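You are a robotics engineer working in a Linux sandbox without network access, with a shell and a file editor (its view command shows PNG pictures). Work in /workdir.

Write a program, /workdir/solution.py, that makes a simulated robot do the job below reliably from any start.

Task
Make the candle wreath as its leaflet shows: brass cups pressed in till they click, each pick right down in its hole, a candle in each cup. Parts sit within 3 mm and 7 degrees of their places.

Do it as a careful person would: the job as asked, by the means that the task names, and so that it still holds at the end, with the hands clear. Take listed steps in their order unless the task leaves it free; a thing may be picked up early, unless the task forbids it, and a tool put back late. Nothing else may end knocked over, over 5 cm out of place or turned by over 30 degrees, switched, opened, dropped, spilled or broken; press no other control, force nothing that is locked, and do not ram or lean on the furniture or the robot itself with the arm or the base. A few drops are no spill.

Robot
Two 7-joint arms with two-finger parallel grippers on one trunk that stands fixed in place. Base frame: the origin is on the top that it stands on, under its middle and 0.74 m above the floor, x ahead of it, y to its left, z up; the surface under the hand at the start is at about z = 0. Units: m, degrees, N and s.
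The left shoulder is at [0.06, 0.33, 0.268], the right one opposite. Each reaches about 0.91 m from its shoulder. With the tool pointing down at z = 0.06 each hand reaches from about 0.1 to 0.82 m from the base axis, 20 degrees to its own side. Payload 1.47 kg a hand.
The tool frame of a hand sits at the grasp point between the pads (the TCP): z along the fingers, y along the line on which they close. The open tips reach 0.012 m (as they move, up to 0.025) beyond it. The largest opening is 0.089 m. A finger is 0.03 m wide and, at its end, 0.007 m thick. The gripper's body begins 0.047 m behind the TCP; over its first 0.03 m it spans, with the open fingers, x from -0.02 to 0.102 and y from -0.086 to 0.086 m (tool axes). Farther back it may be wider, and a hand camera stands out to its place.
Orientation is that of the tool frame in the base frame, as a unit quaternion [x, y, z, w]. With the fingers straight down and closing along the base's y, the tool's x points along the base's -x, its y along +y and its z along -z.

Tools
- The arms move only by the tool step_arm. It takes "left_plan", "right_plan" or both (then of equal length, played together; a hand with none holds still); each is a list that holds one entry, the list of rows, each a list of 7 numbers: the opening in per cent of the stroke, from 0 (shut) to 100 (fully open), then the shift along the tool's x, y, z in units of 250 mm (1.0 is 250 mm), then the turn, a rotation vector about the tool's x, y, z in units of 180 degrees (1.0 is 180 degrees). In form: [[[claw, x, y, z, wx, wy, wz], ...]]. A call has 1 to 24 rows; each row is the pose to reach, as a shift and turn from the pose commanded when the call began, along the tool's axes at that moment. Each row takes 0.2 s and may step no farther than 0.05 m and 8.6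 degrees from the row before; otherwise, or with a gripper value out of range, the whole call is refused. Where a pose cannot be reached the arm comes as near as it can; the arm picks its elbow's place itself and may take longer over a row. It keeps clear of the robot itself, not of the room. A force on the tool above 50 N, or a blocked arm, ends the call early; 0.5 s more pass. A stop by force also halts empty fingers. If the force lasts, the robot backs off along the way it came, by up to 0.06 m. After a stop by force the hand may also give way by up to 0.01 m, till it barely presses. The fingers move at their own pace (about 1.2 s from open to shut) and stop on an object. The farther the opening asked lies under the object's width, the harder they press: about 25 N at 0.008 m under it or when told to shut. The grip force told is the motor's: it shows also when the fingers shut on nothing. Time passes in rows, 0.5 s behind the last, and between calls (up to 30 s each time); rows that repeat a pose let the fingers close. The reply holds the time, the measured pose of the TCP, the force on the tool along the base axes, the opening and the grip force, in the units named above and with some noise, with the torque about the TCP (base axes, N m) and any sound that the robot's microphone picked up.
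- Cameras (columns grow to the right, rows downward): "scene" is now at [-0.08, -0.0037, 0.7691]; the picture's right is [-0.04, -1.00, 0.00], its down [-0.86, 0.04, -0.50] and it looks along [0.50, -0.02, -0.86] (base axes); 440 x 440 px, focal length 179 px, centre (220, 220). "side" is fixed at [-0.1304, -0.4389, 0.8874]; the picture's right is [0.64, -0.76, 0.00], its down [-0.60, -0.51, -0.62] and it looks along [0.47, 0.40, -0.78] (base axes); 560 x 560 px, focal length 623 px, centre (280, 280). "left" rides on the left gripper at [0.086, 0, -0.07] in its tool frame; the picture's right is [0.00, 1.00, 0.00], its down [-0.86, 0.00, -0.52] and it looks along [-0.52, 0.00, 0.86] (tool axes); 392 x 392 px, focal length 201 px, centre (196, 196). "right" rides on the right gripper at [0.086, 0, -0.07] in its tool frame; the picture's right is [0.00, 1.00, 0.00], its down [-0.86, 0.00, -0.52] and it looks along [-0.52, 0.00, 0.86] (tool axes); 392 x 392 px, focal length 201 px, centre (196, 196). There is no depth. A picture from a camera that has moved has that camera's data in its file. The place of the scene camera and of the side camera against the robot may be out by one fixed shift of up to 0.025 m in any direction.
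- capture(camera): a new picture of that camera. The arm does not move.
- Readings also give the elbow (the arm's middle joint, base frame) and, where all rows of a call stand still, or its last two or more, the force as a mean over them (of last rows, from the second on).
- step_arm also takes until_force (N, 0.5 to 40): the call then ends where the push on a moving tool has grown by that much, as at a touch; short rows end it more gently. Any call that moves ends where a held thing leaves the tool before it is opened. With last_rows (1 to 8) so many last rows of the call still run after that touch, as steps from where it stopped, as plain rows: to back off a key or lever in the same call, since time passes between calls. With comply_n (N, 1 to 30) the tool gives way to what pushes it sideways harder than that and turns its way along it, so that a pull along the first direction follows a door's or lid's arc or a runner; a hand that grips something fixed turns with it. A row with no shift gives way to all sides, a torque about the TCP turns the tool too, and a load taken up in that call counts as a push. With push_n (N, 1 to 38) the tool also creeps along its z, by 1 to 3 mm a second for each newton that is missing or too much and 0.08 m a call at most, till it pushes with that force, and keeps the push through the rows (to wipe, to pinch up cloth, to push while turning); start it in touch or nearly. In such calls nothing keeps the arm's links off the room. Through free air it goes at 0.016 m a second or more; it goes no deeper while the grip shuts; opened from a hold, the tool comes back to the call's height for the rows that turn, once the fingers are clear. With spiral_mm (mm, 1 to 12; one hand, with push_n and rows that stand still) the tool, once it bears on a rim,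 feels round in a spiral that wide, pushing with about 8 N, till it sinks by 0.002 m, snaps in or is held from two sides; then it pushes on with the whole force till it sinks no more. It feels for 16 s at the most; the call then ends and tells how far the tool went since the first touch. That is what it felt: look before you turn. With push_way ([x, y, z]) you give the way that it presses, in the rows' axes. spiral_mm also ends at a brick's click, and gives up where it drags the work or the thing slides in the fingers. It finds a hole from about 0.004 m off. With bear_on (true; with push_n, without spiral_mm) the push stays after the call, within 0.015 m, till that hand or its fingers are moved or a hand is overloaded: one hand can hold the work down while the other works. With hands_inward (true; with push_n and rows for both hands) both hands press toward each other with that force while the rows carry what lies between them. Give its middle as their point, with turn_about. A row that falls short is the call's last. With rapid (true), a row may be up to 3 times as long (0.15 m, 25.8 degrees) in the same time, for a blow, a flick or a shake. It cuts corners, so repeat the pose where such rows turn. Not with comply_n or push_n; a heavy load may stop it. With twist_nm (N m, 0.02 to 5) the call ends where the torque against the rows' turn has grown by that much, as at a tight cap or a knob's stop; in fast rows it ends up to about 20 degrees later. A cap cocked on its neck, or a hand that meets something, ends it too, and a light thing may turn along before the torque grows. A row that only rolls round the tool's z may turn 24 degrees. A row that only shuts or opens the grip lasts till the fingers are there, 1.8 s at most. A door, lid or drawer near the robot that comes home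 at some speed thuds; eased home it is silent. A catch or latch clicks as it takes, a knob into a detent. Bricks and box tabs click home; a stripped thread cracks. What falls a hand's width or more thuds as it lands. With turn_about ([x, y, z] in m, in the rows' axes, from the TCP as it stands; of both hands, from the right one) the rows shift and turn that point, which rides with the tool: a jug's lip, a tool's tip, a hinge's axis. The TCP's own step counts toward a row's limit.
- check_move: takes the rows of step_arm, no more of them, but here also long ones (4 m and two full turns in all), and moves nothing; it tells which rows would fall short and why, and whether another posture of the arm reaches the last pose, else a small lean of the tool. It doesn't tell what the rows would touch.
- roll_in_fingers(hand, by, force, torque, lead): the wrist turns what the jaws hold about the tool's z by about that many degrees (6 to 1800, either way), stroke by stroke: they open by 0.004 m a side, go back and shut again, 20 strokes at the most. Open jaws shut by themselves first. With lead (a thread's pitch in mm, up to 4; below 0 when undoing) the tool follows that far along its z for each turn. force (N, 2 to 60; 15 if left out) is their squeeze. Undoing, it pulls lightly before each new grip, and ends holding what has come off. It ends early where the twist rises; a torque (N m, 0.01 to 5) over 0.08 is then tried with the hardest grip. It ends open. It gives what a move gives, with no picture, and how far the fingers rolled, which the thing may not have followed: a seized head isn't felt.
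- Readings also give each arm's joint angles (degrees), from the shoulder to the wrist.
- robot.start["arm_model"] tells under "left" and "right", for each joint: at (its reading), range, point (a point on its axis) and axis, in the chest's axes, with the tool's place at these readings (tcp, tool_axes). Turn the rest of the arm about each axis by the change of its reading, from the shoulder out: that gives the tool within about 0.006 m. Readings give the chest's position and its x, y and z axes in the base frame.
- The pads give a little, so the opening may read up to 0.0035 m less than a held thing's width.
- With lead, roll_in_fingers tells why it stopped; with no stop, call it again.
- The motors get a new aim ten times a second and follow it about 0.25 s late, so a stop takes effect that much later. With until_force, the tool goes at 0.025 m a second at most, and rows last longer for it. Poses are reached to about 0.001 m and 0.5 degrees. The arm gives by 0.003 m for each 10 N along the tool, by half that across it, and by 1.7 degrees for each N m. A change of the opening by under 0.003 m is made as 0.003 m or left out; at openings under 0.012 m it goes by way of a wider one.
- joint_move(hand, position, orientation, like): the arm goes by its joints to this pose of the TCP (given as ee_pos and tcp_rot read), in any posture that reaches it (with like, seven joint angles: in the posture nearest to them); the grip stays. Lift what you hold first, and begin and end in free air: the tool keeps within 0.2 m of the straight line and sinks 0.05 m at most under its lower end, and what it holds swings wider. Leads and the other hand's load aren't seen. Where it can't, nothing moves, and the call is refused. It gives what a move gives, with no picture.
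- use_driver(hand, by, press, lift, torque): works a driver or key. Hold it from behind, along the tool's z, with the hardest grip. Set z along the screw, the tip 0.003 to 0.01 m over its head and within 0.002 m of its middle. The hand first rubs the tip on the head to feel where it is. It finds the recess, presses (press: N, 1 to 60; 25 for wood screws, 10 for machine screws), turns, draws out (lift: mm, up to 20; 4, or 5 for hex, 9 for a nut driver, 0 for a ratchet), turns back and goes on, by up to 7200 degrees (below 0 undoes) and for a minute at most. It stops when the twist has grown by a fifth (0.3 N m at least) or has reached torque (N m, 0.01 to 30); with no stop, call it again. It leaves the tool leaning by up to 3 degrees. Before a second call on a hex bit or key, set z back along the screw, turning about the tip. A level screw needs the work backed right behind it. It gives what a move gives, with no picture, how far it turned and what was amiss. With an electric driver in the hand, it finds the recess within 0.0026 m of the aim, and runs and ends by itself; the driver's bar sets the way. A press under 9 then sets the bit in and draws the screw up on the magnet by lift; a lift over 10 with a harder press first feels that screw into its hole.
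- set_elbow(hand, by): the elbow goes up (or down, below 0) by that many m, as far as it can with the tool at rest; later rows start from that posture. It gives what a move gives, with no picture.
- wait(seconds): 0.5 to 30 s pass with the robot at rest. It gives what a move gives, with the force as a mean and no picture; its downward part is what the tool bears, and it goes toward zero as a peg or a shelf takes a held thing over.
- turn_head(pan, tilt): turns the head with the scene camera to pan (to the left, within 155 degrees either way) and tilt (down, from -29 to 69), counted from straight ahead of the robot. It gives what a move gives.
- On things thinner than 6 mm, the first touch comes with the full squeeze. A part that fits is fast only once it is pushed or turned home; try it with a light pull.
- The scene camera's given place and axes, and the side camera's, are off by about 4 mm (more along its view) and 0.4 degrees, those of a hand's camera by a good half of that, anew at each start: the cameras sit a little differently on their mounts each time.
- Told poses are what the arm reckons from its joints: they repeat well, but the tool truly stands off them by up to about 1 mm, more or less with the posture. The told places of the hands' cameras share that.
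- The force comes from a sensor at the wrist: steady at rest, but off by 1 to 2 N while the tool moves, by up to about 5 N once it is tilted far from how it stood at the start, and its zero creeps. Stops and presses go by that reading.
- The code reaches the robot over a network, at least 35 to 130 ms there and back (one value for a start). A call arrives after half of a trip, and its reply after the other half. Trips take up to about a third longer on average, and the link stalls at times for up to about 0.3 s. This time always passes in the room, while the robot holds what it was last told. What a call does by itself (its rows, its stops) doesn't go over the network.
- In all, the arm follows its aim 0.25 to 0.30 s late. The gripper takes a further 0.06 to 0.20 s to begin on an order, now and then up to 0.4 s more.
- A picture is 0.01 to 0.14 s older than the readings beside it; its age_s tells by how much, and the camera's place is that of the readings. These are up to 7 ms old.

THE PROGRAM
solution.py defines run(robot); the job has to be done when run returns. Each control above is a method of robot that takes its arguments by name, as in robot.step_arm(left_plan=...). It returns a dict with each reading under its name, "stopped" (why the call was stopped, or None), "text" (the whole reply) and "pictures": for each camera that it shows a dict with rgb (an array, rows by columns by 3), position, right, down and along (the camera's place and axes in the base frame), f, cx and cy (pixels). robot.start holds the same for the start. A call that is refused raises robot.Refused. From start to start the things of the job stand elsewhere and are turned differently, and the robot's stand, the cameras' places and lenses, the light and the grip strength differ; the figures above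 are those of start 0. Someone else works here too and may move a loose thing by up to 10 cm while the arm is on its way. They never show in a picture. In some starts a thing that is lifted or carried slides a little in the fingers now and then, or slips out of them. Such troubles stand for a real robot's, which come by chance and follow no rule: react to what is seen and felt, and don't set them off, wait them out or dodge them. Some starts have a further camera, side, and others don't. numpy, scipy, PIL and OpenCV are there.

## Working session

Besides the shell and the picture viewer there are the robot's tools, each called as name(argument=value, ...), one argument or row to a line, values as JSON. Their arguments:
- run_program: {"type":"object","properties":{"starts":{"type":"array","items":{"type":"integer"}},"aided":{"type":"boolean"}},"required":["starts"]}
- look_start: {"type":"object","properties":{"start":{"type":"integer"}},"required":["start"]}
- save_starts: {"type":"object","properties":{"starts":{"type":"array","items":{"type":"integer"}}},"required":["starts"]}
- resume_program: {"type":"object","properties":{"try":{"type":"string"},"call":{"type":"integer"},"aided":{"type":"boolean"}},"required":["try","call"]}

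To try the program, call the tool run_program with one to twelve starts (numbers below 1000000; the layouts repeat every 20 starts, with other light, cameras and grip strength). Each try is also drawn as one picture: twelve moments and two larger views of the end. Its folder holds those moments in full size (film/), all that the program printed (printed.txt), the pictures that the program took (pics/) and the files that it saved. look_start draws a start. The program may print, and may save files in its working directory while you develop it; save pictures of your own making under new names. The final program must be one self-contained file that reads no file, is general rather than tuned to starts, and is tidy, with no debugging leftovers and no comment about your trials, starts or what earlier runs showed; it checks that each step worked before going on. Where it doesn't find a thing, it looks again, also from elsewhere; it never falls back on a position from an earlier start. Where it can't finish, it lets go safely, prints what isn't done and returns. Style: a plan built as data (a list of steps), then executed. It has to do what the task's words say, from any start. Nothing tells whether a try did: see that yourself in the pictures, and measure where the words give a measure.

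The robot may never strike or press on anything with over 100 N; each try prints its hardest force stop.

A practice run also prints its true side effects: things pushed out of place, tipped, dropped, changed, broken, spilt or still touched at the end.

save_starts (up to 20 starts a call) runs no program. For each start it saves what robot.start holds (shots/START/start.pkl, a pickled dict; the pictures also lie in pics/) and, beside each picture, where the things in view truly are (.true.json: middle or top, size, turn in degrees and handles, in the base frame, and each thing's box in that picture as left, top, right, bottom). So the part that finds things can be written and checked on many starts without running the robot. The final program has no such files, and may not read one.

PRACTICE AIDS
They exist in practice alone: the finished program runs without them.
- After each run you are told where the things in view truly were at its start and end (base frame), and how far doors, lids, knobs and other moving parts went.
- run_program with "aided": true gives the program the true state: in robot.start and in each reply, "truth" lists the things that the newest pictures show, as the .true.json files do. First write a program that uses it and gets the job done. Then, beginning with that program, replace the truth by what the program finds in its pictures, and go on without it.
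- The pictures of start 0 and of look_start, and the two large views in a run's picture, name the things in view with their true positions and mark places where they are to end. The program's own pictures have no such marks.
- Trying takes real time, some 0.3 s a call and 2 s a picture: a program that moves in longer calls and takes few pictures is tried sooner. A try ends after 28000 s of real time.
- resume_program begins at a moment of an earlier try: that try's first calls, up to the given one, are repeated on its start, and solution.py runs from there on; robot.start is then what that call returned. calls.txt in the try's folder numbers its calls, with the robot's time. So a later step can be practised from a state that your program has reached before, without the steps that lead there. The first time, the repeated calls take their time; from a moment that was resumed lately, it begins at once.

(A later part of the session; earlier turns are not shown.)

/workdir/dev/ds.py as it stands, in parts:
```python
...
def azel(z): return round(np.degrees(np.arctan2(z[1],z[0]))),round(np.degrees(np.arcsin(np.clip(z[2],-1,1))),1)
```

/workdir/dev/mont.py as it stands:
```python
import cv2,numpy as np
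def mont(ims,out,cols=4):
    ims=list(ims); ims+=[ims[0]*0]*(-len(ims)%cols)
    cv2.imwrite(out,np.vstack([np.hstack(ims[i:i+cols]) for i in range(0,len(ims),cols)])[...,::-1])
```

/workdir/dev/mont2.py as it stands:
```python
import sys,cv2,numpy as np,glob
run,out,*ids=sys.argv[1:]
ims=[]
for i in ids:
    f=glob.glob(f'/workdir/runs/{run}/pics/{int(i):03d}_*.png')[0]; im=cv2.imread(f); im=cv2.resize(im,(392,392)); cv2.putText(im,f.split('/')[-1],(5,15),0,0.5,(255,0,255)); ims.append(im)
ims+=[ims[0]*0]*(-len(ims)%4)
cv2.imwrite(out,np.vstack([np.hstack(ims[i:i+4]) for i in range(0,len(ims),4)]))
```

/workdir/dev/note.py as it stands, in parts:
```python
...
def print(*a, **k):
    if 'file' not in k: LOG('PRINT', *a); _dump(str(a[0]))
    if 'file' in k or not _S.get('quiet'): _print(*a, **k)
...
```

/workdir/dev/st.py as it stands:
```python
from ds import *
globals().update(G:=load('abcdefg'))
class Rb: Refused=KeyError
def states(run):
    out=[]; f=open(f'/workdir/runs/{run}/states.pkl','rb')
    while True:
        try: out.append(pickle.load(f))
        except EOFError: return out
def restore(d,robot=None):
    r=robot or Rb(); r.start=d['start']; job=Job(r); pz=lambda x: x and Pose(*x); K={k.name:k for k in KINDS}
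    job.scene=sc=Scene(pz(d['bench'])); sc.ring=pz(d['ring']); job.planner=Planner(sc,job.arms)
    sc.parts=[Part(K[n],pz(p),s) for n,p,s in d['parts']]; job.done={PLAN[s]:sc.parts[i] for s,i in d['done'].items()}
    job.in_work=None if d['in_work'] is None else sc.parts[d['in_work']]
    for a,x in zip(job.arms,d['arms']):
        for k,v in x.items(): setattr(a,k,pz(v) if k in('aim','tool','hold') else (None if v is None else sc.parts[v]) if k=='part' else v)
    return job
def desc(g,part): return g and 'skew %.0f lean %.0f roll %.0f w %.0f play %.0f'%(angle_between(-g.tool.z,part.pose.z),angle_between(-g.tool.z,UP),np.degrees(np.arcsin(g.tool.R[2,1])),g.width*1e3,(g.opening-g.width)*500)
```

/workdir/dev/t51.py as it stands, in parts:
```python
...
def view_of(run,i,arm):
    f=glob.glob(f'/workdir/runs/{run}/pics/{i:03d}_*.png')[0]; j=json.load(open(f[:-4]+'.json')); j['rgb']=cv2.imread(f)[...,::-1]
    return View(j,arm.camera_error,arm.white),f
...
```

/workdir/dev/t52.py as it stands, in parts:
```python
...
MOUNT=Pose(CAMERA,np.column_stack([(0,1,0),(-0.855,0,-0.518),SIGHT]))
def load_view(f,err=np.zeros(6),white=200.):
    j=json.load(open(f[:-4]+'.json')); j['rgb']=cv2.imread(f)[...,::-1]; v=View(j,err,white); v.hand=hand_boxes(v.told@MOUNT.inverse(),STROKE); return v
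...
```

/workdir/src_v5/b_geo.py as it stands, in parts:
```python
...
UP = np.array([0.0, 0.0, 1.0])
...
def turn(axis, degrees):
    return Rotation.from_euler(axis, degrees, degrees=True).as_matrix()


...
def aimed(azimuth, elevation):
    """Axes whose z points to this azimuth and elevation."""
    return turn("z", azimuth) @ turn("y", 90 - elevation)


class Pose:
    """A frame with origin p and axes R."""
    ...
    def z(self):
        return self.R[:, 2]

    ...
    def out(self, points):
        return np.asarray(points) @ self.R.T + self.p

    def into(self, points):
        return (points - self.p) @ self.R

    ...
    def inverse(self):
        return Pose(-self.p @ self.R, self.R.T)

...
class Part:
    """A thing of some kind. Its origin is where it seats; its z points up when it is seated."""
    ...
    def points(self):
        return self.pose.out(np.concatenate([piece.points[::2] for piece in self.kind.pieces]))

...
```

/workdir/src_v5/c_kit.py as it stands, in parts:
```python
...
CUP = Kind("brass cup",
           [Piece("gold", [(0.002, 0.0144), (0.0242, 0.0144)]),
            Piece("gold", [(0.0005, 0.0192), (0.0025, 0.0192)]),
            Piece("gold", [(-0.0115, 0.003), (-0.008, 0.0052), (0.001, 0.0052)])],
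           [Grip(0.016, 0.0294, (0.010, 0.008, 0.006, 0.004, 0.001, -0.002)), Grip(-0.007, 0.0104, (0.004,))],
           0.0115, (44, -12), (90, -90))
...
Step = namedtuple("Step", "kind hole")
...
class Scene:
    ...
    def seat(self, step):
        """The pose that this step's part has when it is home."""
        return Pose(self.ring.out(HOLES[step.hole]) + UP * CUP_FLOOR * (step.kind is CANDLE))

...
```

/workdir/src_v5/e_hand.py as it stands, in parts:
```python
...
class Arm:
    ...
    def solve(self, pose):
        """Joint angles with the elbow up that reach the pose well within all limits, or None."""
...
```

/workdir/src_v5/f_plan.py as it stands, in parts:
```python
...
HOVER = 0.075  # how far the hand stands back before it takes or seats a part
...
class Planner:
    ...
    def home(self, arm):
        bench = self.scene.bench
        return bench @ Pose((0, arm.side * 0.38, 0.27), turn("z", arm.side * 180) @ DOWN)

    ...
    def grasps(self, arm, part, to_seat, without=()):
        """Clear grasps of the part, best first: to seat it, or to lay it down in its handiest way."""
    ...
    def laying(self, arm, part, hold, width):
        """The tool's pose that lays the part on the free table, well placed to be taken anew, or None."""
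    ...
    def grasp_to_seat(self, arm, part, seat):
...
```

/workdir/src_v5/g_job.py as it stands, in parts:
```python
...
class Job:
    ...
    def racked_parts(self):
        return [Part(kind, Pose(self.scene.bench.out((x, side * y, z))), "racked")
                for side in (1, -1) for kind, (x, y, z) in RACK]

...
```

View /workdir/v/m.png

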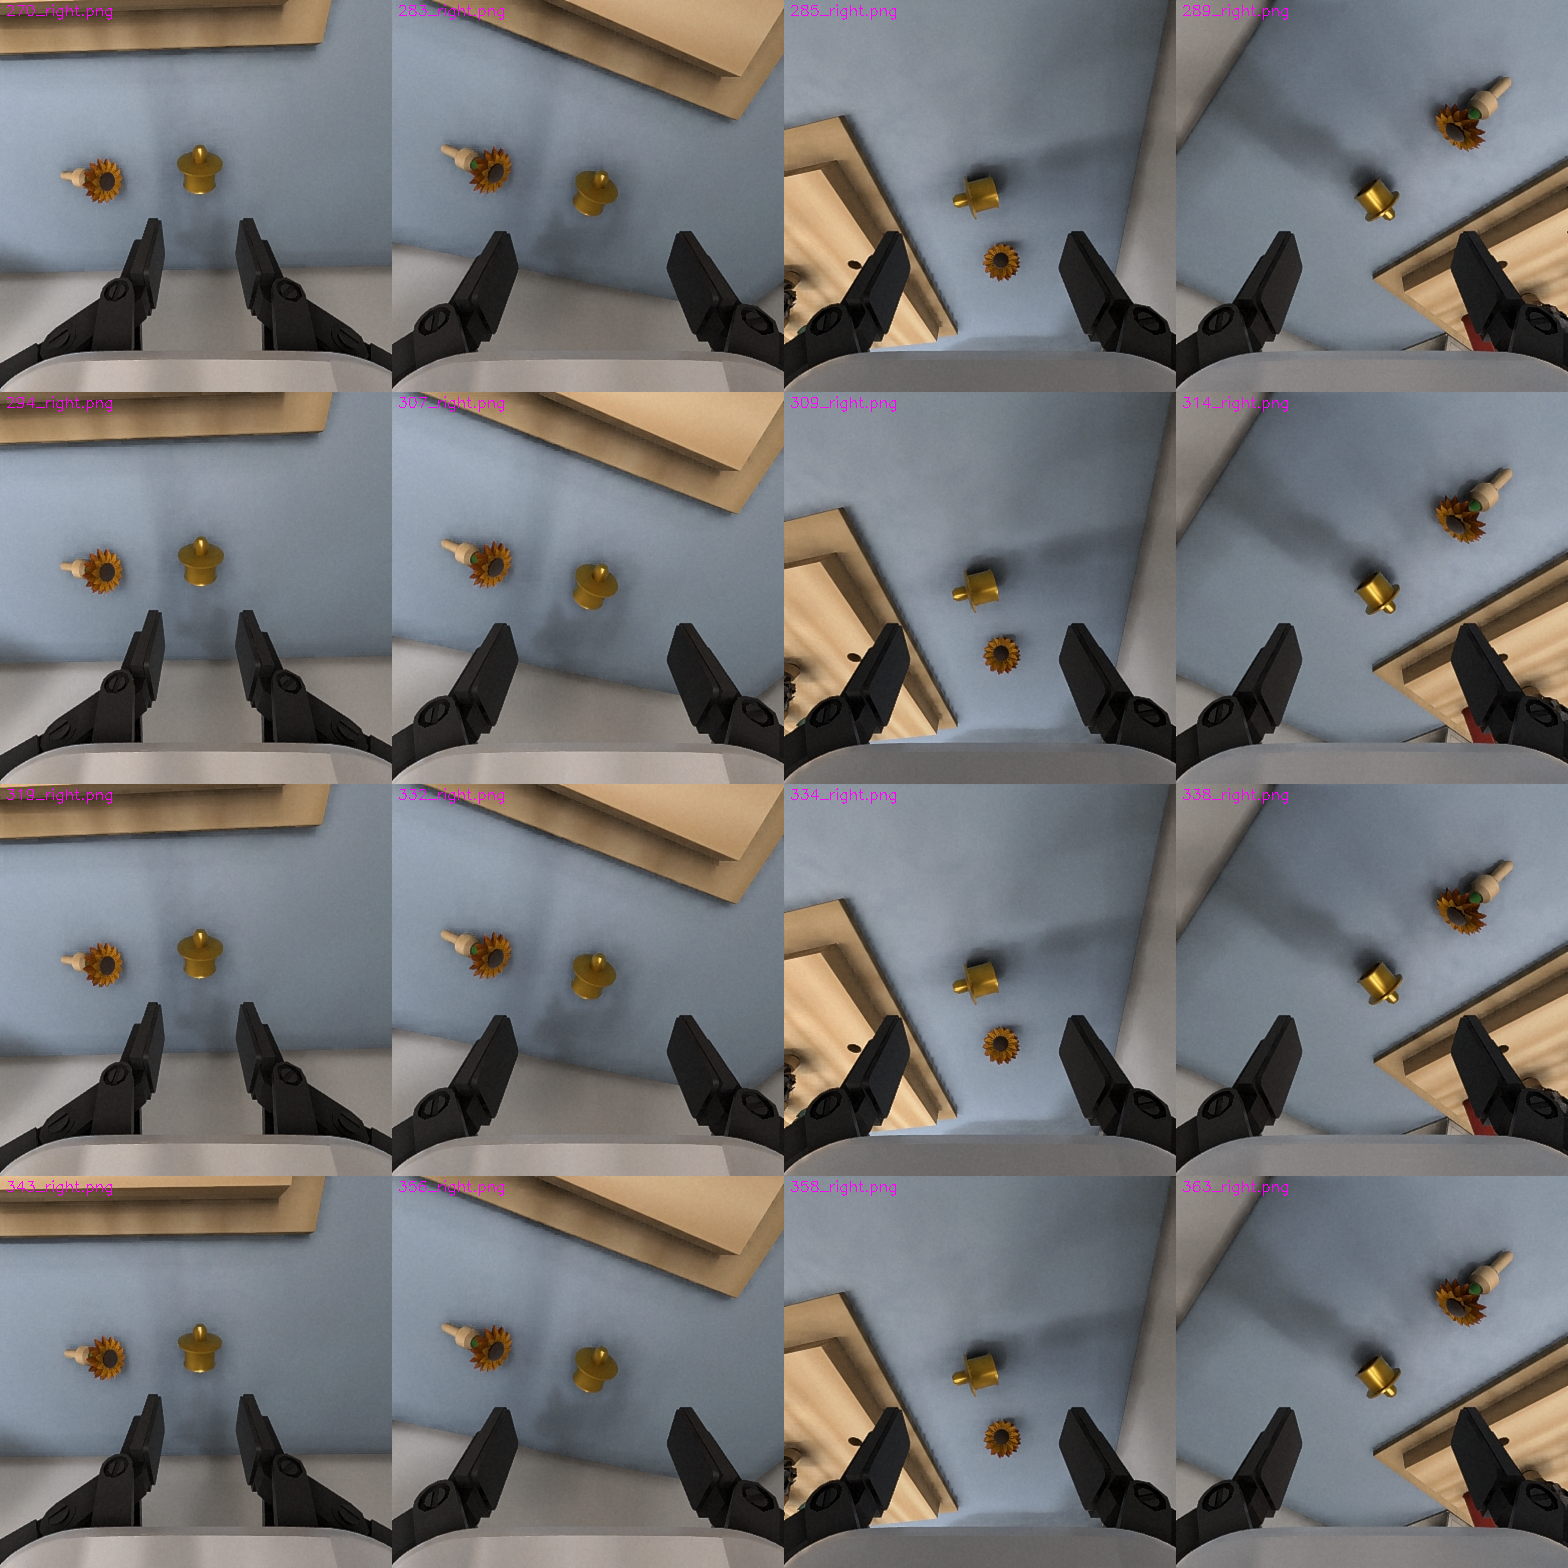

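View /workdir/v/m2.png

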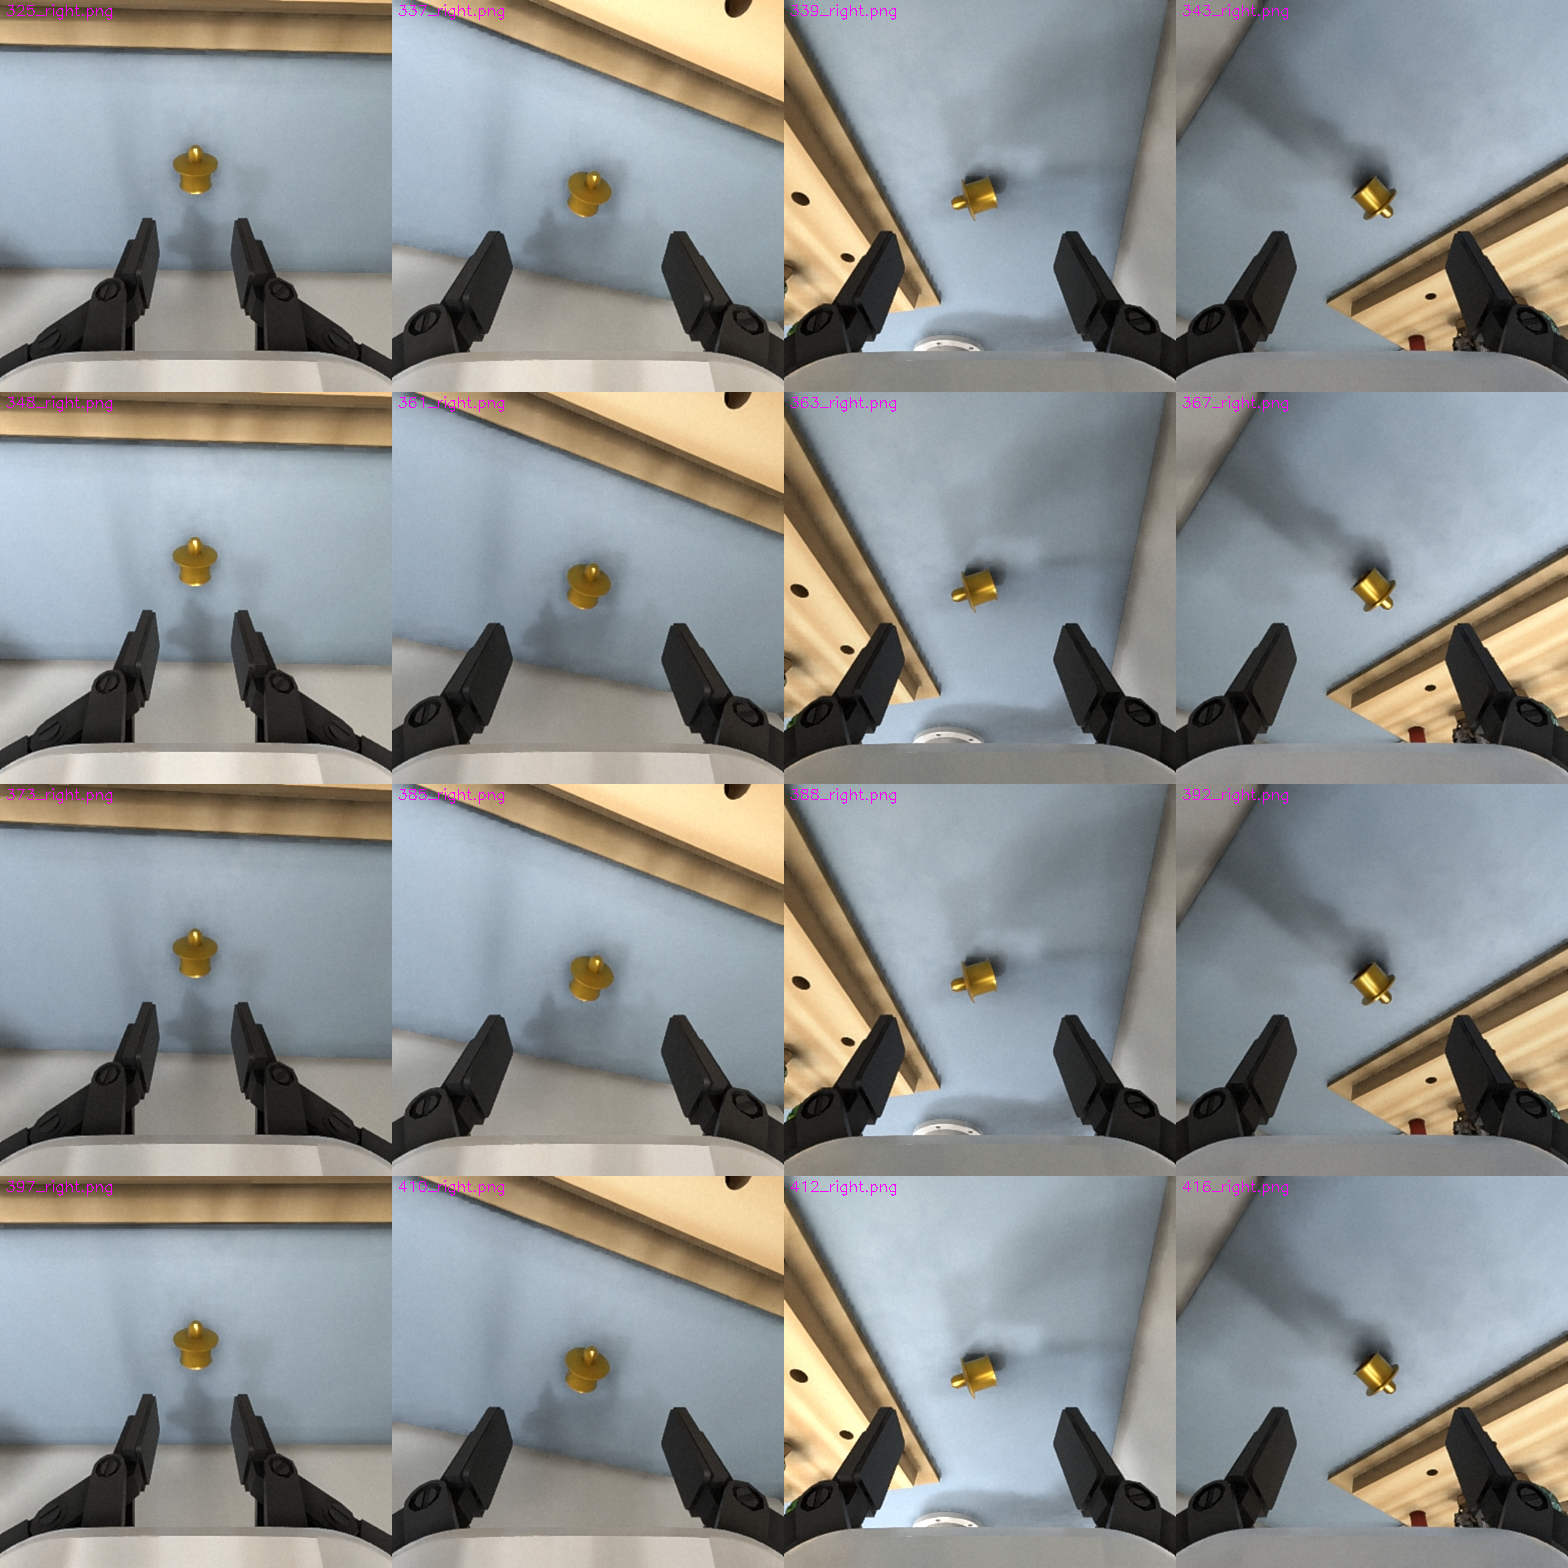

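```bash
cd /workdir; grep -h -A1 "lay (" runs/0*/log.txt | grep -B1 "examine brass" | grep -v '^--' | awk '{ if ($3=="lay") {l=$0} else {print l " => " $0} }' | sed 's/TRUE-est.*//; s/\[[0-9 ]*\] //g; s/examine brass cup//' | sort -k6,6 | awk '{print}' | cut -c1-170 | head -150
```

```text
lay (0.1 477.6 18.6) az90 el-11.8 off -0.6 lean 12 F [0.2, 0.1, 0.6] =>  (0.8 477.3 18.4) az89 el-12.2 0.83 0.92 
lay (-0.1 477.6 17.8) az90 el-12.0 off -1.5 lean 7 F [0.1, -0.1, -0.1] =>  (0.9 477.4 17.7) az90 el-12.4 0.81 0.91 
lay (0.1 -477.0 18.3) az-89 el-12.0 off -1.0 lean 13 F [-0.3, 0.1, 0.3] =>  (1.4 -477.3 18.4) az-90 el-12.2 0.85 0.92 
lay (-0.0 477.1 18.6) az90 el-12.1 off -0.7 lean 7 F [0.1, 0.3, -0.2] =>  (-0.0 477.3 18.3) az91 el-12.1 0.83 0.93 
lay (-6.2 501.4 18.5) az-59 el-12.1 off -0.9 lean 18 F [0.0, 0.2, 0.6] =>  (-5.4 500.3 18.4) az-60 el-12.1 0.85 0.92 
lay (-90.9 -496.6 19.4) az29 el-12.1 off 0.0 lean 14 F [-0.6, 0.2, -0.2] =>  (-92.2 -496.0 18.7) az28 el-12.8 0.76 0.89 
lay (-9.5 490.0 11.5) az0 el43.8 off -2.0 lean 56 F [1.2, -0.9, -1.8] =>  (-9.3 488.1 10.5) az-2 el45.1 0.87 0.96 
lay (0.2 499.8 11.6) az-90 el43.8 off -1.9 lean 23 F [-0.3, 0.1, -0.4] =>  (1.4 502.2 10.5) az-82 el43.7 0.88 0.95 
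lay (75.3 -482.3 12.9) az-59 el43.8 off -0.5 lean 56 F [-1.1, -0.8, -0.8] =>  (73.9 -480.6 10.0) az-51 el43.1 0.85 0.95 
lay (80.0 499.6 11.1) az-89 el43.8 off -2.4 lean 44 F [1.4, -0.3, 0.7] =>  (77.7 502.3 10.3) az-88 el44.3 0.88 0.96 
lay (-0.1 499.3 12.3) az-89 el43.9 off -1.2 lean 50 F [-1.1, -1.1, 0.3] =>  (2.6 500.5 10.1) az-89 el43.8 0.88 0.96
lay (-0.2 499.4 11.4) az-90 el43.9 off -2.1 lean 44 F [0.0, -0.1, 1.0] =>  (0.1 498.9 10.0) az-88 el44.5 0.89 0.96 
lay (-0.4 499.5 12.3) az-89 el43.9 off -1.2 lean 44 F [-0.7, -1.1, 0.3] =>  (2.2 500.4 10.5) az-86 el43.5 0.88 0.96 
lay (-0.6 480.9 12.9) az90 el43.9 off -0.6 lean 26 F [0.0, -0.2, 0.6] =>  (-1.2 479.6 9.8) az90 el44.7 0.90 0.96 
lay (-9.2 -490.0 12.2) az0 el43.9 off -1.3 lean 46 F [-0.2, -0.4, -0.1] =>  (-9.9 -491.9 10.2) az-5 el45.5 0.88 0.96 
lay (0.1 480.3 12.5) az89 el43.9 off -1.0 lean 25 F [0.0, -0.3, 0.2] =>  (-0.6 478.5 9.5) az87 el44.2 0.85 0.95 
lay (0.1 499.7 5.6) az-90 el43.9 off -7.8 lean 57 F [1.6, -0.2, 0.4] =>  (2.9 477.8 -85.2) az58 el10.0 0.00 0.00
lay (10.2 -490.6 12.4) az179 el43.9 off -1.1 lean 40 F [-0.2, 0.0, 0.3] =>  (8.9 -490.1 9.7) az179 el45.0 0.89 0.96 
lay (4.3 -498.3 12.7) az119 el43.9 off -0.8 lean 56 F [0.2, 0.6, 1.2] =>  (4.4 -500.2 10.2) az121 el42.9 0.88 0.95
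lay (8.2 485.6 13.0) az149 el43.9 off -0.5 lean 43 F [-0.1, 0.2, 0.8] =>  (10.3 485.0 10.2) az148 el44.2 0.88 0.95 
lay (80.2 -499.8 19.1) az89 el43.9 off 5.7 lean 10 F [0.5, -0.8, 0.0] =>  (81.0 -485.4 12.0) az136 el88.8 0.93 0.97 
lay (80.2 499.8 11.5) az-90 el43.9 off -1.9 lean 44 F [1.5, -0.2, 0.6] =>  (78.5 501.3 9.7) az-86 el43.7 0.88 0.95 
lay (9.6 -490.3 13.1) az-179 el43.9 off -0.4 lean 37 F [-0.6, 1.0, 1.2] =>  (11.7 -490.9 10.3) az-178 el44.0 0.89 0.96 
lay (-0.0 499.5 11.3) az-89 el44.0 off -2.1 lean 56 F [0.1, -0.5, 0.7] =>  (2.2 500.1 10.0) az-92 el44.0 0.88 0.96 
lay (-0.5 499.1 12.4) az-89 el44.0 off -1.1 lean 44 F [-1.2, -0.9, 0.4] =>  (2.2 500.3 10.3) az-90 el43.8 0.88 0.96
lay (-4.5 498.0 13.2) az-60 el44.0 off -0.3 lean 43 F [0.4, 0.1, 0.9] =>  (-6.1 499.5 10.7) az-59 el42.8 0.90 0.95 
lay (-74.9 -482.2 11.6) az-119 el44.0 off -1.9 lean 45 F [-0.3, -0.8, -0.1] =>  (-77.4 -479.9 10.0) az-129 el42.6 0.79 0.93 
lay (-75.3 -481.9 11.7) az-119 el44.0 off -1.8 lean 56 F [-0.4, -0.4, -0.3] =>  (-75.5 -481.0 9.6) az-128 el42.8 0.82 0.94 
lay (0.2 499.2 11.8) az-89 el44.0 off -1.6 lean 51 F [-0.8, -1.1, -0.1] =>  (0.9 500.2 10.4) az-97 el44.3 0.88 0.96 
lay (0.4 500.1 12.5) az-89 el44.0 off -1.0 lean 44 F [1.0, -0.1, 0.5] =>  (-1.5 503.6 9.8) az-90 el44.0 0.88 0.96
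lay (4.5 -498.4 13.8) az119 el44.0 off 0.3 lean 54 F [0.2, 0.6, 0.9] =>  (5.6 -501.1 9.7) az114 el44.4 0.82 0.96
lay (4.7 -498.0 12.5) az119 el44.0 off -1.0 lean 57 F [0.4, 0.1, 0.1] =>  (7.8 -498.8 10.1) az110 el42.1 0.92 0.97 
lay (7.9 485.0 12.4) az149 el44.0 off -1.1 lean 56 F [0.2, 1.2, -1.2] =>  (8.6 482.6 9.7) az148 el44.1 0.90 0.95 
lay (75.4 -498.1 11.6) az59 el44.0 off -1.9 lean 34 F [-0.1, 0.0, 0.3] =>  (74.5 -497.7 9.6) az64 el46.0 0.89 0.97 
lay (8.2 -485.3 12.6) az-149 el44.0 off -0.8 lean 44 F [-0.3, 0.0, 0.4] =>  (10.2 -485.9 9.4) az-146 el43.8 0.90 0.96 
lay (8.2 485.1 12.3) az149 el44.0 off -1.1 lean 43 F [0.5, 0.6, 0.3] =>  (10.0 482.7 10.2) az146 el44.2 0.88 0.94 
lay (80.0 499.3 11.4) az-90 el44.0 off -2.0 lean 56 F [-0.9, -1.2, -0.2] =>  (78.6 500.5 10.0) az-111 el43.1 0.89 0.95
lay (9.3 -490.1 13.1) az-179 el44.0 off -0.3 lean 44 F [0.0, -0.5, 0.8] =>  (11.3 -489.2 10.0) az-179 el45.1 0.89 0.96 
lay (-0.0 499.2 12.9) az-89 el44.1 off -0.6 lean 44 F [-0.9, -1.9, 1.1] =>  (-2.0 501.1 10.0) az-90 el43.4 0.86 0.95
lay (-0.1 499.3 11.4) az-89 el44.1 off -2.1 lean 44 F [0.1, -0.1, 0.1] =>  (-0.6 499.8 10.3) az-89 el44.3 0.89 0.97 
lay (-0.2 499.6 12.0) az-89 el44.1 off -1.5 lean 44 F [1.5, 0.2, 0.5] =>  (-1.9 501.3 10.4) az-90 el44.2 0.87 0.96 
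lay (-8.9 -490.4 11.8) az0 el44.1 off -1.6 lean 43 F [0.0, 0.1, 1.2] =>  (-8.9 -490.9 9.6) az2 el44.6 0.87 0.96 
lay (-9.1 489.8 12.0) az0 el44.1 off -1.4 lean 56 F [0.3, 0.1, 0.4] =>  (-10.5 489.8 10.2) az6 el45.3 0.91 0.96 
lay (-9.3 -490.0 11.6) az0 el44.1 off -1.9 lean 44 F [0.6, 0.3, 0.6] =>  (-11.2 -489.8 10.0) az0 el45.6 0.85 0.94 
lay (-9.5 -490.2 9.5) az0 el44.1 off -3.9 lean 16 F [0.2, 0.4, -0.4] =>  (-9.8 -489.9 9.8) az0 el45.4 0.89 0.96 
lay (5.3 498.0 11.0) az-119 el44.1 off -2.4 lean 56 F [0.0, 0.5, 0.2] =>  (6.0 496.4 9.8) az-119 el44.9 0.90 0.96 
lay (75.1 -497.8 9.0) az59 el44.1 off -4.4 lean 21 F [-0.9, 0.1, -0.4] =>  (75.4 -497.4 9.2) az55 el46.1 0.86 0.95 
lay (79.7 499.3 11.1) az-89 el44.1 off -2.4 lean 44 F [-1.1, -0.8, 0.2] =>  (82.5 499.9 10.4) az-84 el42.8 0.89 0.96 
lay (79.8 499.2 11.3) az-89 el44.1 off -2.2 lean 45 F [-0.9, -1.0, 0.2] =>  (80.0 500.2 10.2) az-93 el43.9 0.87 0.96 
lay (9.6 -489.9 11.8) az-179 el44.1 off -1.6 lean 44 F [0.0, 0.4, 0.6] =>  (9.8 -489.3 9.3) az-177 el43.8 0.90 0.96 
lay (80.1 499.6 11.3) az-89 el44.2 off -2.2 lean 44 F [-0.9, -0.9, 0.2] =>  (77.7 501.2 10.2) az-109 el45.2 0.87 0.96
lay (8.1 485.6 13.1) az149 el44.3 off -0.3 lean 44 F [1.6, -1.5, 0.4] =>  (10.0 484.3 10.1) az150 el43.7 0.87 0.95 
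lay (8.9 -490.1 12.5) az-179 el44.3 off -1.0 lean 44 F [0.5, -0.7, 2.5] =>  (11.7 -490.2 9.9) az-176 el44.6 0.90 0.96 
lay (-4.2 497.0 9.2) az-60 el50.1 off -2.7 lean 40 F [0.0, 0.0, -0.7] =>  (-3.3 495.1 9.8) az-59 el42.6 0.90 0.95
```

```bash
cd /workdir; export OMP_NUM_THREADS=1; cat dev/ds.py | head -30; cat dev/t48.py; ls runs/*/states.pkl | tr '\n' ' ' | cut -c1-1500
```

```text
import glob,pickle,sys,time,numpy as np,cv2
sys.path.insert(0,'/workdir'); sys.path.insert(0,'/workdir/dev')
from mont import mont
np.set_printoptions(precision=2,suppress=True,linewidth=170)
def load(*names):
    g={}
    exec(''.join(open(f).read() for f in sorted(glob.glob('/workdir/src/*.py')) if f.split('/')[-1][0] in names[0]),g)
    return g
FILES=sorted(glob.glob('/workdir/runs/00[34]*/log.pkl'))
def draw(view,kind,pose,half=None,size=300):
    c=view.project(pose.out(np.array([0,0,kind.pieces[0].height*0.6]))); dist=np.linalg.norm(pose.p-view.camera.p)
    half=half or int((0.07 if kind.name=='candle' else 0.042)*view.focal/dist); m=np.round(c)
    im=cv2.getRectSubPix(view.rgb,(2*half+1,2*half+1),(float(m[0]),float(m[1]))); k=size/(2*half+1)
    im=cv2.resize((255*np.clip(im/255.,0,1)**0.7).astype(np.uint8),(size,size),interpolation=cv2.INTER_CUBIC)
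    for pc in kind.pieces:
        uv=(view.project(pose.out(pc.points))-m+half+.5)*k-.5
        cv2.polylines(im,[cv2.convexHull((uv*16).astype(np.int32))],True,(255,0,255),1,cv2.LINE_AA,4)
    return im
def azel(z): return round(np.degrees(np.arctan2(z[1],z[0]))),round(np.degrees(np.arcsin(np.clip(z[2],-1,1))),1)
from st import *
import glob,sys,time
base=states('015_start25')[0]
benches={}
for f in sorted(glob.glob('/workdir/runs/01[2345]*/states.pkl')):
    run=f.split('/')[-2]
    try: d=states(run)[-1]
    except Exception: continue
    benches[int(run.split('start')[1])%20]=d['bench']
print({k:v[0][:2].round(3).tolist() for k,v in sorted(benches.items())})
seen=[]
for k,b in sorted(benches.items()):
    if any(norm(b[0]-s)<0.008 for s in seen): continue
    seen.append(b[0])
    d=dict(base); d['bench']=d['ring']=b; job=restore(d); job.done={}; job.scene.parts=job.racked_parts(); out=[]; t=time.time()
    for a in job.arms:
        a.joints=a.solve(job.planner.home(a)); a.tool=job.planner.home(a); a.part=None
    for step in PLAN:
        part=job.next_part(step); arm=job.arms[0 if job.scene.bench.into(part.centre)[1]>0 else 1]
        g=job.planner.grasp_to_seat(arm,part,job.scene.seat(step))
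        out.append('%s%d:%s'%(step.kind.name[:2],step.hole,'XXXX' if not g else '%.0f'%angle_between(-g.tool.z,UP)))
        job.tick_off(step,part)
    print(k,b[0][:2].round(2),' '.join(out),'%.0fs'%(time.time()-t),flush=True)
runs/011_start21/states.pkl runs/011_start23/states.pkl runs/012_start21/states.pkl runs/012_start23/states.pkl runs/012_start25/states.pkl runs/012_start26/states.pkl runs/012_start28/states.pkl runs/012_start30/states.pkl runs/012_start33/states.pkl runs/012_start35/states.pkl runs/013_start20/states.pkl runs/013_start22/states.pkl runs/013_start27/states.pkl runs/013_start29/states.pkl runs/013_start31/states.pkl runs/013_start32/states.pkl runs/013_start34/states.pkl runs/013_start36/states.pkl runs/013_start37/states.pkl runs/013_start39/states.pkl runs/014_start20/states.pkl runs/014_start23/states.pkl runs/014_start24/states.pkl runs/014_start25/states.pkl runs/014_start26/states.pkl runs/014_start27/states.pkl runs/014_start29/states.pkl runs/014_start30/states.pkl runs/014_start31/states.pkl runs/014_start32/states.pkl runs/014_start33/states.pkl runs/015_start21/states.pkl runs/015_start23/states.pkl runs/015_start25/states.pkl runs/015_start28/states.pkl runs/015_start30/states.pkl runs/015_start33/states.pkl runs/015_start35/states.pkl runs/015_start38/states.pkl runs/017_start40/states.pkl runs/017_start49/states.pkl runs/017_start51/states.pkl runs/017_start54/states.pkl runs/017_start58/states.pkl runs/018_start22/states.pkl runs/018_start29/states.pkl runs/018_start36/states.pkl runs/018_start38/states.pkl 
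```

```bash
cd /workdir; export OMP_NUM_THREADS=1; nproc; cat > dev/t54.py <<'EOF'
from st import *
def fresh(xy,yaw=0):
    d=dict(states('015_start25')[0]); d['bench']=d['ring']=(np.array([*xy,0.]),turn('z',yaw)); job=restore(d); job.done={}
    job.scene.parts=[p for p in job.racked_parts() if p.kind is not CUP]
    for a in job.arms:
        a.joints=a.solve(job.planner.home(a)); a.tool=job.planner.home(a); a.part=None
    return job
def lying(job,kind,x,y,az,el):
    p=Part(kind,Pose(job.scene.bench.out((x,y,0)),aimed(az,el))); p.pose.p+=(job.scene.bench.out((x,y,0))-p.centre)*(1,1,0)-UP*p.points[:,2].min(); return p
if __name__=='__main__':
    job=fresh((0.38,0.035)); arm=job.arms[1]; pl=job.planner
    p=lying(job,CUP,0,-0.49,-90,-12); job.scene.parts.append(p)
    print('seat',pl.grasp_to_seat(arm,p,job.scene.seat(Step(CUP,14))))
    for g in itertools.islice(pl.grasps(arm,p,False),20):
        hold=g.tool.inverse()@p.pose; t=time.time(); tool=pl.laying(arm,p,hold,g.width)
        print(desc(g,p),'cost %.2f'%g.cost,'hold',hold.p*1e3,hold.z,'->',tool and (azel((tool@hold).z),job.scene.bench.into((tool@hold).p)),'%.1fs'%(time.time()-t))
EOF
python dev/t54.py
```

```text
1
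seat None
skew 96 lean 6 roll 0 w 29 play 8 cost 2.31 hold [20.91  0.   13.02] [-0.99  0.    0.1 ] -> ((0, np.float64(-12.0)), array([-0.01, -0.49,  0.02])) 1.5s
skew 102 lean 0 roll 0 w 29 play 8 cost 3.18 hold [24.65  0.   11.37] [-0.98  0.    0.21] -> ((0, np.float64(-12.0)), array([-0.01, -0.49,  0.02])) 1.7s
skew 96 lean 13 roll -12 w 29 play 8 cost 4.51 hold [20.91  0.   19.02] [-0.99  0.    0.1 ] -> ((0, np.float64(-12.0)), array([-0.01, -0.49,  0.02])) 1.8s
skew 120 lean 18 roll 0 w 29 play 8 cost 4.86 hold [22.86  0.    6.69] [-0.87  0.    0.5 ] -> ((-120, np.float64(-12.0)), array([ 0.01, -0.48,  0.02])) 0.7s
skew 120 lean 18 roll 0 w 29 play 8 cost 4.86 hold [-22.86   0.     6.69] [ 0.87 -0.    0.5 ] -> ((-120, np.float64(-12.0)), array([ 0.01, -0.48,  0.02])) 1.0s
skew 102 lean 12 roll -12 w 29 play 8 cost 4.88 hold [24.65  0.   15.37] [-0.98  0.    0.21] -> ((0, np.float64(-12.0)), array([-0.01, -0.49,  0.02])) 1.6s
skew 108 lean 13 roll 12 w 29 play 8 cost 5.35 hold [-24.22   0.    13.75] [ 0.95 -0.    0.31] -> ((30, np.float64(-12.0)), array([-0.01, -0.5 ,  0.02])) 1.6s
skew 108 lean 13 roll -12 w 29 play 8 cost 5.35 hold [24.22  0.   13.75] [-0.95  0.    0.31] -> ((30, np.float64(-12.0)), array([-0.01, -0.5 ,  0.02])) 1.7s
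skew 114 lean 17 roll 12 w 29 play 8 cost 5.90 hold [-23.62   0.    12.19] [ 0.91 -0.    0.41] -> ((60, np.float64(-12.0)), array([-0.01, -0.5 ,  0.02])) 1.4s
skew 114 lean 17 roll -12 w 29 play 8 cost 5.91 hold [23.62  0.   12.19] [-0.91  0.    0.41] -> ((-120, np.float64(-12.0)), array([ 0.01, -0.48,  0.02])) 1.1s
skew 102 lean 23 roll -23 w 29 play 4 cost 7.73 hold [24.65  0.   17.37] [-0.98 -0.    0.21] -> ((0, np.float64(-12.0)), array([-0.01, -0.49,  0.02])) 1.7s
skew 108 lean 24 roll 23 w 29 play 4 cost 8.18 hold [-24.22  -0.    15.75] [ 0.95 -0.    0.31] -> ((30, np.float64(-12.0)), array([-0.01, -0.5 ,  0.02])) 1.6s
skew 108 lean 24 roll -23 w 29 play 4 cost 8.19 hold [24.22  0.   15.75] [-0.95 -0.    0.31] -> ((30, np.float64(-12.0)), array([-0.01, -0.5 ,  0.02])) 1.6s
skew 126 lean 24 roll 0 w 10 play 8 cost 9.60 hold [-14.66   0.    24.99] [-0.81 -0.    0.59] -> ((-120, np.float64(-12.0)), array([ 0.01, -0.48,  0.02])) 0.9s
skew 126 lean 24 roll 0 w 10 play 8 cost 9.60 hold [14.66  0.   24.99] [ 0.81 -0.    0.59] -> ((-120, np.float64(-12.0)), array([ 0.01, -0.48,  0.02])) 1.0s
skew 96 lean 24 roll -23 w 29 play 4 cost 9.91 hold [24.91  0.   22.02] [-0.99 -0.    0.1 ] -> ((0, np.float64(-12.0)), array([-0.01, -0.49,  0.02])) 1.9s
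skew 102 lean 35 roll 35 w 29 play 4 cost 13.78 hold [-24.65   0.    23.37] [0.98 0.   0.21] -> ((-120, np.float64(44.0)), array([ 0.  , -0.48,  0.01])) 0.6s
skew 102 lean 35 roll -35 w 29 play 4 cost 13.79 hold [24.65  0.   23.37] [-0.98  0.    0.21] -> ((0, np.float64(-12.0)), array([-0.01, -0.49,  0.02])) 1.9s
skew 108 lean 35 roll 35 w 29 play 4 cost 14.22 hold [-24.22  -0.    21.75] [0.95 0.   0.31] -> ((0, np.float64(-12.0)), array([-0.01, -0.49,  0.02])) 1.5s
skew 108 lean 35 roll -35 w 29 play 4 cost 14.24 hold [24.22 -0.   21.75] [-0.95 -0.    0.31] -> ((0, np.float64(-12.0)), array([-0.01, -0.49,  0.02])) 1.6s
```

```bash
cd /workdir; export OMP_NUM_THREADS=1; cat > dev/t55.py <<'EOF'
from t54 import *
from t52 import load_view,MOUNT
for run,ids in (('020_start67',(284,307,325,348,373)),('020_start81',(209,232,270,294,319))):
    for i in ids:
        v=load_view(glob.glob(f'/workdir/runs/{run}/pics/{i:03d}_*.png')[0]); t=v.told@MOUNT.inverse()
        print(run,i,t.out((0,0,HOVER))-(0.38,0.035,0),'z',t.z,'x',t.R[:,0])
job=fresh((0.38,0.035)); arm=job.arms[1]; pl=job.planner
for az in range(0,360,30):
    p=lying(job,CUP,0,-0.49,az,-12); job.scene.parts.append(p); out=[]
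    for g in itertools.islice(pl.grasps(arm,p,False),3):
        hold=g.tool.inverse()@p.pose; tool=pl.laying(arm,p,hold,g.width)
        out.append('%s c%.2f camera %s -> %s'%(desc(g,p)[:22],g.cost,'pin' if hold.z[0]<0 else 'mouth',tool and azel((tool@hold).z)))
    print(az,' | '.join(out).replace('np.float64',''),flush=True); job.scene.parts.pop()
EOF
python dev/t55.py
```

```text
020_start67 284 [-0.07 -0.45  0.03] z [ 0.01  0.13 -0.99] x [0.08 0.99 0.13]
020_start67 307 [ 0.07 -0.42  0.04] z [ 0.01 -0.01 -1.  ] x [-0.72 -0.7   0.  ]
020_start67 325 [ 0.   -0.5   0.03] z [-0.    0.05 -1.  ] x [-0.02  1.    0.05]
020_start67 348 [ 0.   -0.5   0.03] z [-0.    0.06 -1.  ] x [-0.02  1.    0.06]
020_start67 373 [ 0.   -0.5   0.03] z [-0.    0.06 -1.  ] x [-0.04  1.    0.06]
020_start81 209 [-0.06 -0.44  0.03] z [-0.    0.08 -1.  ] x [0.01 1.   0.08]
020_start81 232 [ 0.05 -0.44  0.03] z [ 0.03  0.18 -0.98] x [-0.15 -0.97 -0.19]
020_start81 270 [ 0.08 -0.5   0.03] z [ 0.    0.03 -1.  ] x [0.03 1.   0.03]
020_start81 294 [ 0.08 -0.5   0.03] z [-0.    0.02 -1.  ] x [0.03 1.   0.02]
020_start81 319 [ 0.08 -0.5   0.03] z [-0.    0.02 -1.  ] x [0.03 1.   0.02]
0 skew 96 lean 6 roll 0  c2.22 camera mouth -> (-120, (44.0)) | skew 96 lean 6 roll 0  c2.31 camera pin -> (0, (-12.0)) | skew 90 lean 12 roll 0 c2.44 camera mouth -> (-30, (44.0))
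30 skew 96 lean 6 roll 0  c2.25 camera mouth -> (-120, (44.0)) | skew 96 lean 6 roll 0  c2.33 camera pin -> (0, (-12.0)) | skew 90 lean 12 roll 0 c2.47 camera mouth -> (-30, (44.0))
60 skew 96 lean 6 roll 0  c2.28 camera mouth -> (-120, (44.0)) | skew 96 lean 6 roll 0  c2.33 camera pin -> (0, (-12.0)) | skew 90 lean 12 roll 0 c2.50 camera mouth -> (-30, (44.0))
90 skew 84 lean 18 roll 0 c2.84 camera pin -> (-150, (44.0)) | skew 84 lean 18 roll 0 c2.84 camera mouth -> (120, (44.0)) | skew 102 lean 0 roll 0 c3.18 camera pin -> (0, (-12.0))
120 skew 102 lean 0 roll 0 c3.15 camera pin -> (0, (-12.0)) | skew 102 lean 0 roll 0 c3.20 camera mouth -> (-120, (44.0)) | skew 108 lean 6 roll 0 c3.62 camera pin -> (30, (-12.0))
150 skew 102 lean 0 roll 0 c3.12 camera pin -> (0, (-12.0)) | skew 108 lean 6 roll 0 c3.59 camera pin -> (30, (-12.0)) | skew 114 lean 12 roll  c4.15 camera pin -> (30, (-12.0))
180 skew 102 lean 0 roll 0 c3.08 camera pin -> (0, (-12.0)) | skew 102 lean 0 roll 0 c3.19 camera mouth -> (-120, (44.0)) | skew 108 lean 6 roll 0 c3.56 camera pin -> (30, (-12.0))
210 skew 102 lean 0 roll 0 c3.12 camera pin -> (0, (-12.0)) | skew 102 lean 0 roll 0 c3.20 camera mouth -> (-120, (44.0)) | skew 108 lean 6 roll 0 c3.59 camera pin -> (30, (-12.0))
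240 skew 96 lean 6 roll 0  c2.28 camera pin -> (0, (-12.0)) | skew 96 lean 6 roll 0  c2.33 camera mouth -> (-120, (44.0)) | skew 90 lean 12 roll 0 c2.50 camera pin -> (0, (-12.0))
270 skew 96 lean 6 roll 0  c2.31 camera pin -> (0, (-12.0)) | skew 102 lean 0 roll 0 c3.18 camera pin -> (0, (-12.0)) | skew 96 lean 13 roll - c4.51 camera pin -> (0, (-12.0))
300 skew 96 lean 6 roll 0  c2.28 camera mouth -> (-120, (44.0)) | skew 96 lean 6 roll 0  c2.33 camera pin -> (0, (-12.0)) | skew 90 lean 12 roll 0 c2.55 camera pin -> (0, (-12.0))
330 skew 96 lean 6 roll 0  c2.25 camera mouth -> (-120, (44.0)) | skew 90 lean 12 roll 0 c2.47 camera mouth -> (-30, (44.0)) | skew 84 lean 18 roll 0 c2.78 camera mouth -> (120, (44.0))
```

```bash
cd /workdir; python dev/mont2.py 020_start67 v/m2.png 160 169 203 205 208 211 220 222 224 226 228 261 264 266 269 274; sed -n 150,255p runs/020_start67/calls.txt | awk '{printf "%s:%s:%s ", $1,$2,substr($4,1,4)}'; cat dev/ex12.py
```

```text
150:278.6:step 151:279.4:step 152:281.4:step 153:285.4:step 154:286.2:step 155:287.0:step 156:289.1:step 157:293.1:step 158:293.9:step 159:294.7:step 160:297.1:step 161:301.1:step 162:305.1:step 163:309.2:step 164:312.3:step 165:313.3:step 166:315.9:step 167:317.5:step 168:320.1:join 169:320.1:capt 170:323.3:join 171:323.4:capt 172:326.5:join 173:326.6:capt 174:329.9:join 175:331.3:step 176:331.4:capt 177:332.6:step 178:335.6:step 179:337.0:step 180:339.2:step 181:342.1:join 182:345.0:join 183:347.8:join 184:347.9:capt 185:350.0:join 186:350.1:capt 187:352.6:join 188:352.6:capt 189:354.8:join 190:354.8:capt 191:356.9:join 192:357.0:capt 193:360.6:join 194:364.0:step 195:366.3:step 196:370.3:step 197:374.3:step 198:375.1:step 199:376.0:step 200:377.8:step 201:381.8:step 202:382.6:step 203:383.4:step 204:385.6:step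 205:389.6:step 206:390.5:step 207:391.3:step 208:393.6:step 209:397.6:step 210:398.4:step 211:399.2:step 212:401.6:step 213:405.6:step 214:409.6:step 215:411.6:step 216:414.5:step 217:415.5:step 218:418.1:step 219:421.1:step 220:422.7:step 221:424.4:join 222:424.5:capt 223:427.7:join 224:427.8:capt 225:430.9:join 226:431.0:capt 227:433.2:join 228:434.8:step 229:434.9:capt 230:436.2:step 231:439.2:step 232:440.6:step 233:443.4:step 234:443.5:capt 235:447.4:step 236:450.6:step 237:453.7:step 238:454.7:step 239:457.3:step 240:460.4:join 241:464.9:join 242:466.3:step 243:466.4:capt 244:467.7:step 245:470.7:step 246:472.1:step 247:474.4:step 248:477.0:join 249:479.6:step 250:483.3:step 251:484.5:step 252:487.1:step 253:488.7:step 254:489.8:join 255:489.8:capt # harness: jam cups on purpose, and try remedies
_S['quiet']=True
def _run(robot):
    job=Job(robot); _S['job']=job; job.survey()
    rng=np.random.default_rng(int(robot.start['left_ee_pos'][0]*1e4+robot.start['right_ee_pos'][1]*1e6)%2**31)
    step=PLAN[0]; job.execute([step]); part=job.done.pop(step); arm=job.arms[0]
    ways=['regrip','wiggle','comply']; k=int(rng.integers(3))
    for trial in range(12):
        part.state='racked'; part.pose=job.scene.seat(step); arm.heard=''
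        want=rng.choice([0,6,24,36])
        grasp=next(g for g in job.planner.grasps(arm,part,True) if angle_between(-g.tool.z,UP)>want-1)
        job.pick_up(arm,part,grasp); LOG('pulled',arm.heard); arm.heard=''
        tool=job.line_up(arm,step); seat=job.scene.seat(step)
        ang=rng.uniform(1.5,5)*rng.choice([-1,1]); ax='y' if rng.random()<0.7 else 'x'
        a=tool.R[:,1] if ax=='y' else np.cross(tool.R[:,1],UP); Rr=twist(a*np.radians(ang)); piv=seat.p-UP*0.006
        tool=Pose(piv+Rr@(tool.p-piv),Rr@tool.R); arm.line(tool.shifted(UP*0.05))
        ok=job.feel_in(arm,tool)
        def press(f):
            arm.line(arm.aim.shifted(UP*-0.016),0.001,force=f); NOTE('press',arm,tool); return 'snap' in arm.heard
        res='direct' if 'snap' in arm.heard or press(18) else None
        if not res:
            way=ways[k%3]; k+=1
            if way=='regrip':
                p=arm.part; arm.let_go(arm.width+0.009); arm.set_jaws(0); arm.take(p); good=press(25)
            elif way=='wiggle':
                arm.wiggle(20); NOTE('wiggle',arm,tool); good='snap' in arm.heard
            else:
                arm.finish(arm.play([(0*UP,0*UP)]*15,push_n=20,comply_n=1.5,push_way=(-UP@arm.aim.R).tolist())); arm.aim=arm.tool; NOTE('wiggle',arm,tool); good='snap' in arm.heard
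            res=way+(' OK' if good else ' FAIL')
            if not good: res+=' then30 %s'%press(30)
        LOG('RESULT lean',want,ax,'%.1f'%ang,'in',ok,res)
        arm.let_go(arm.width+0.009); part.pose=job.scene.seat(step); arm.line(arm.aim.shifted(-tool.z*HOVER),0.008)
        h=arm.heard; arm.heard=''; job.is_seated(arm,part)
```

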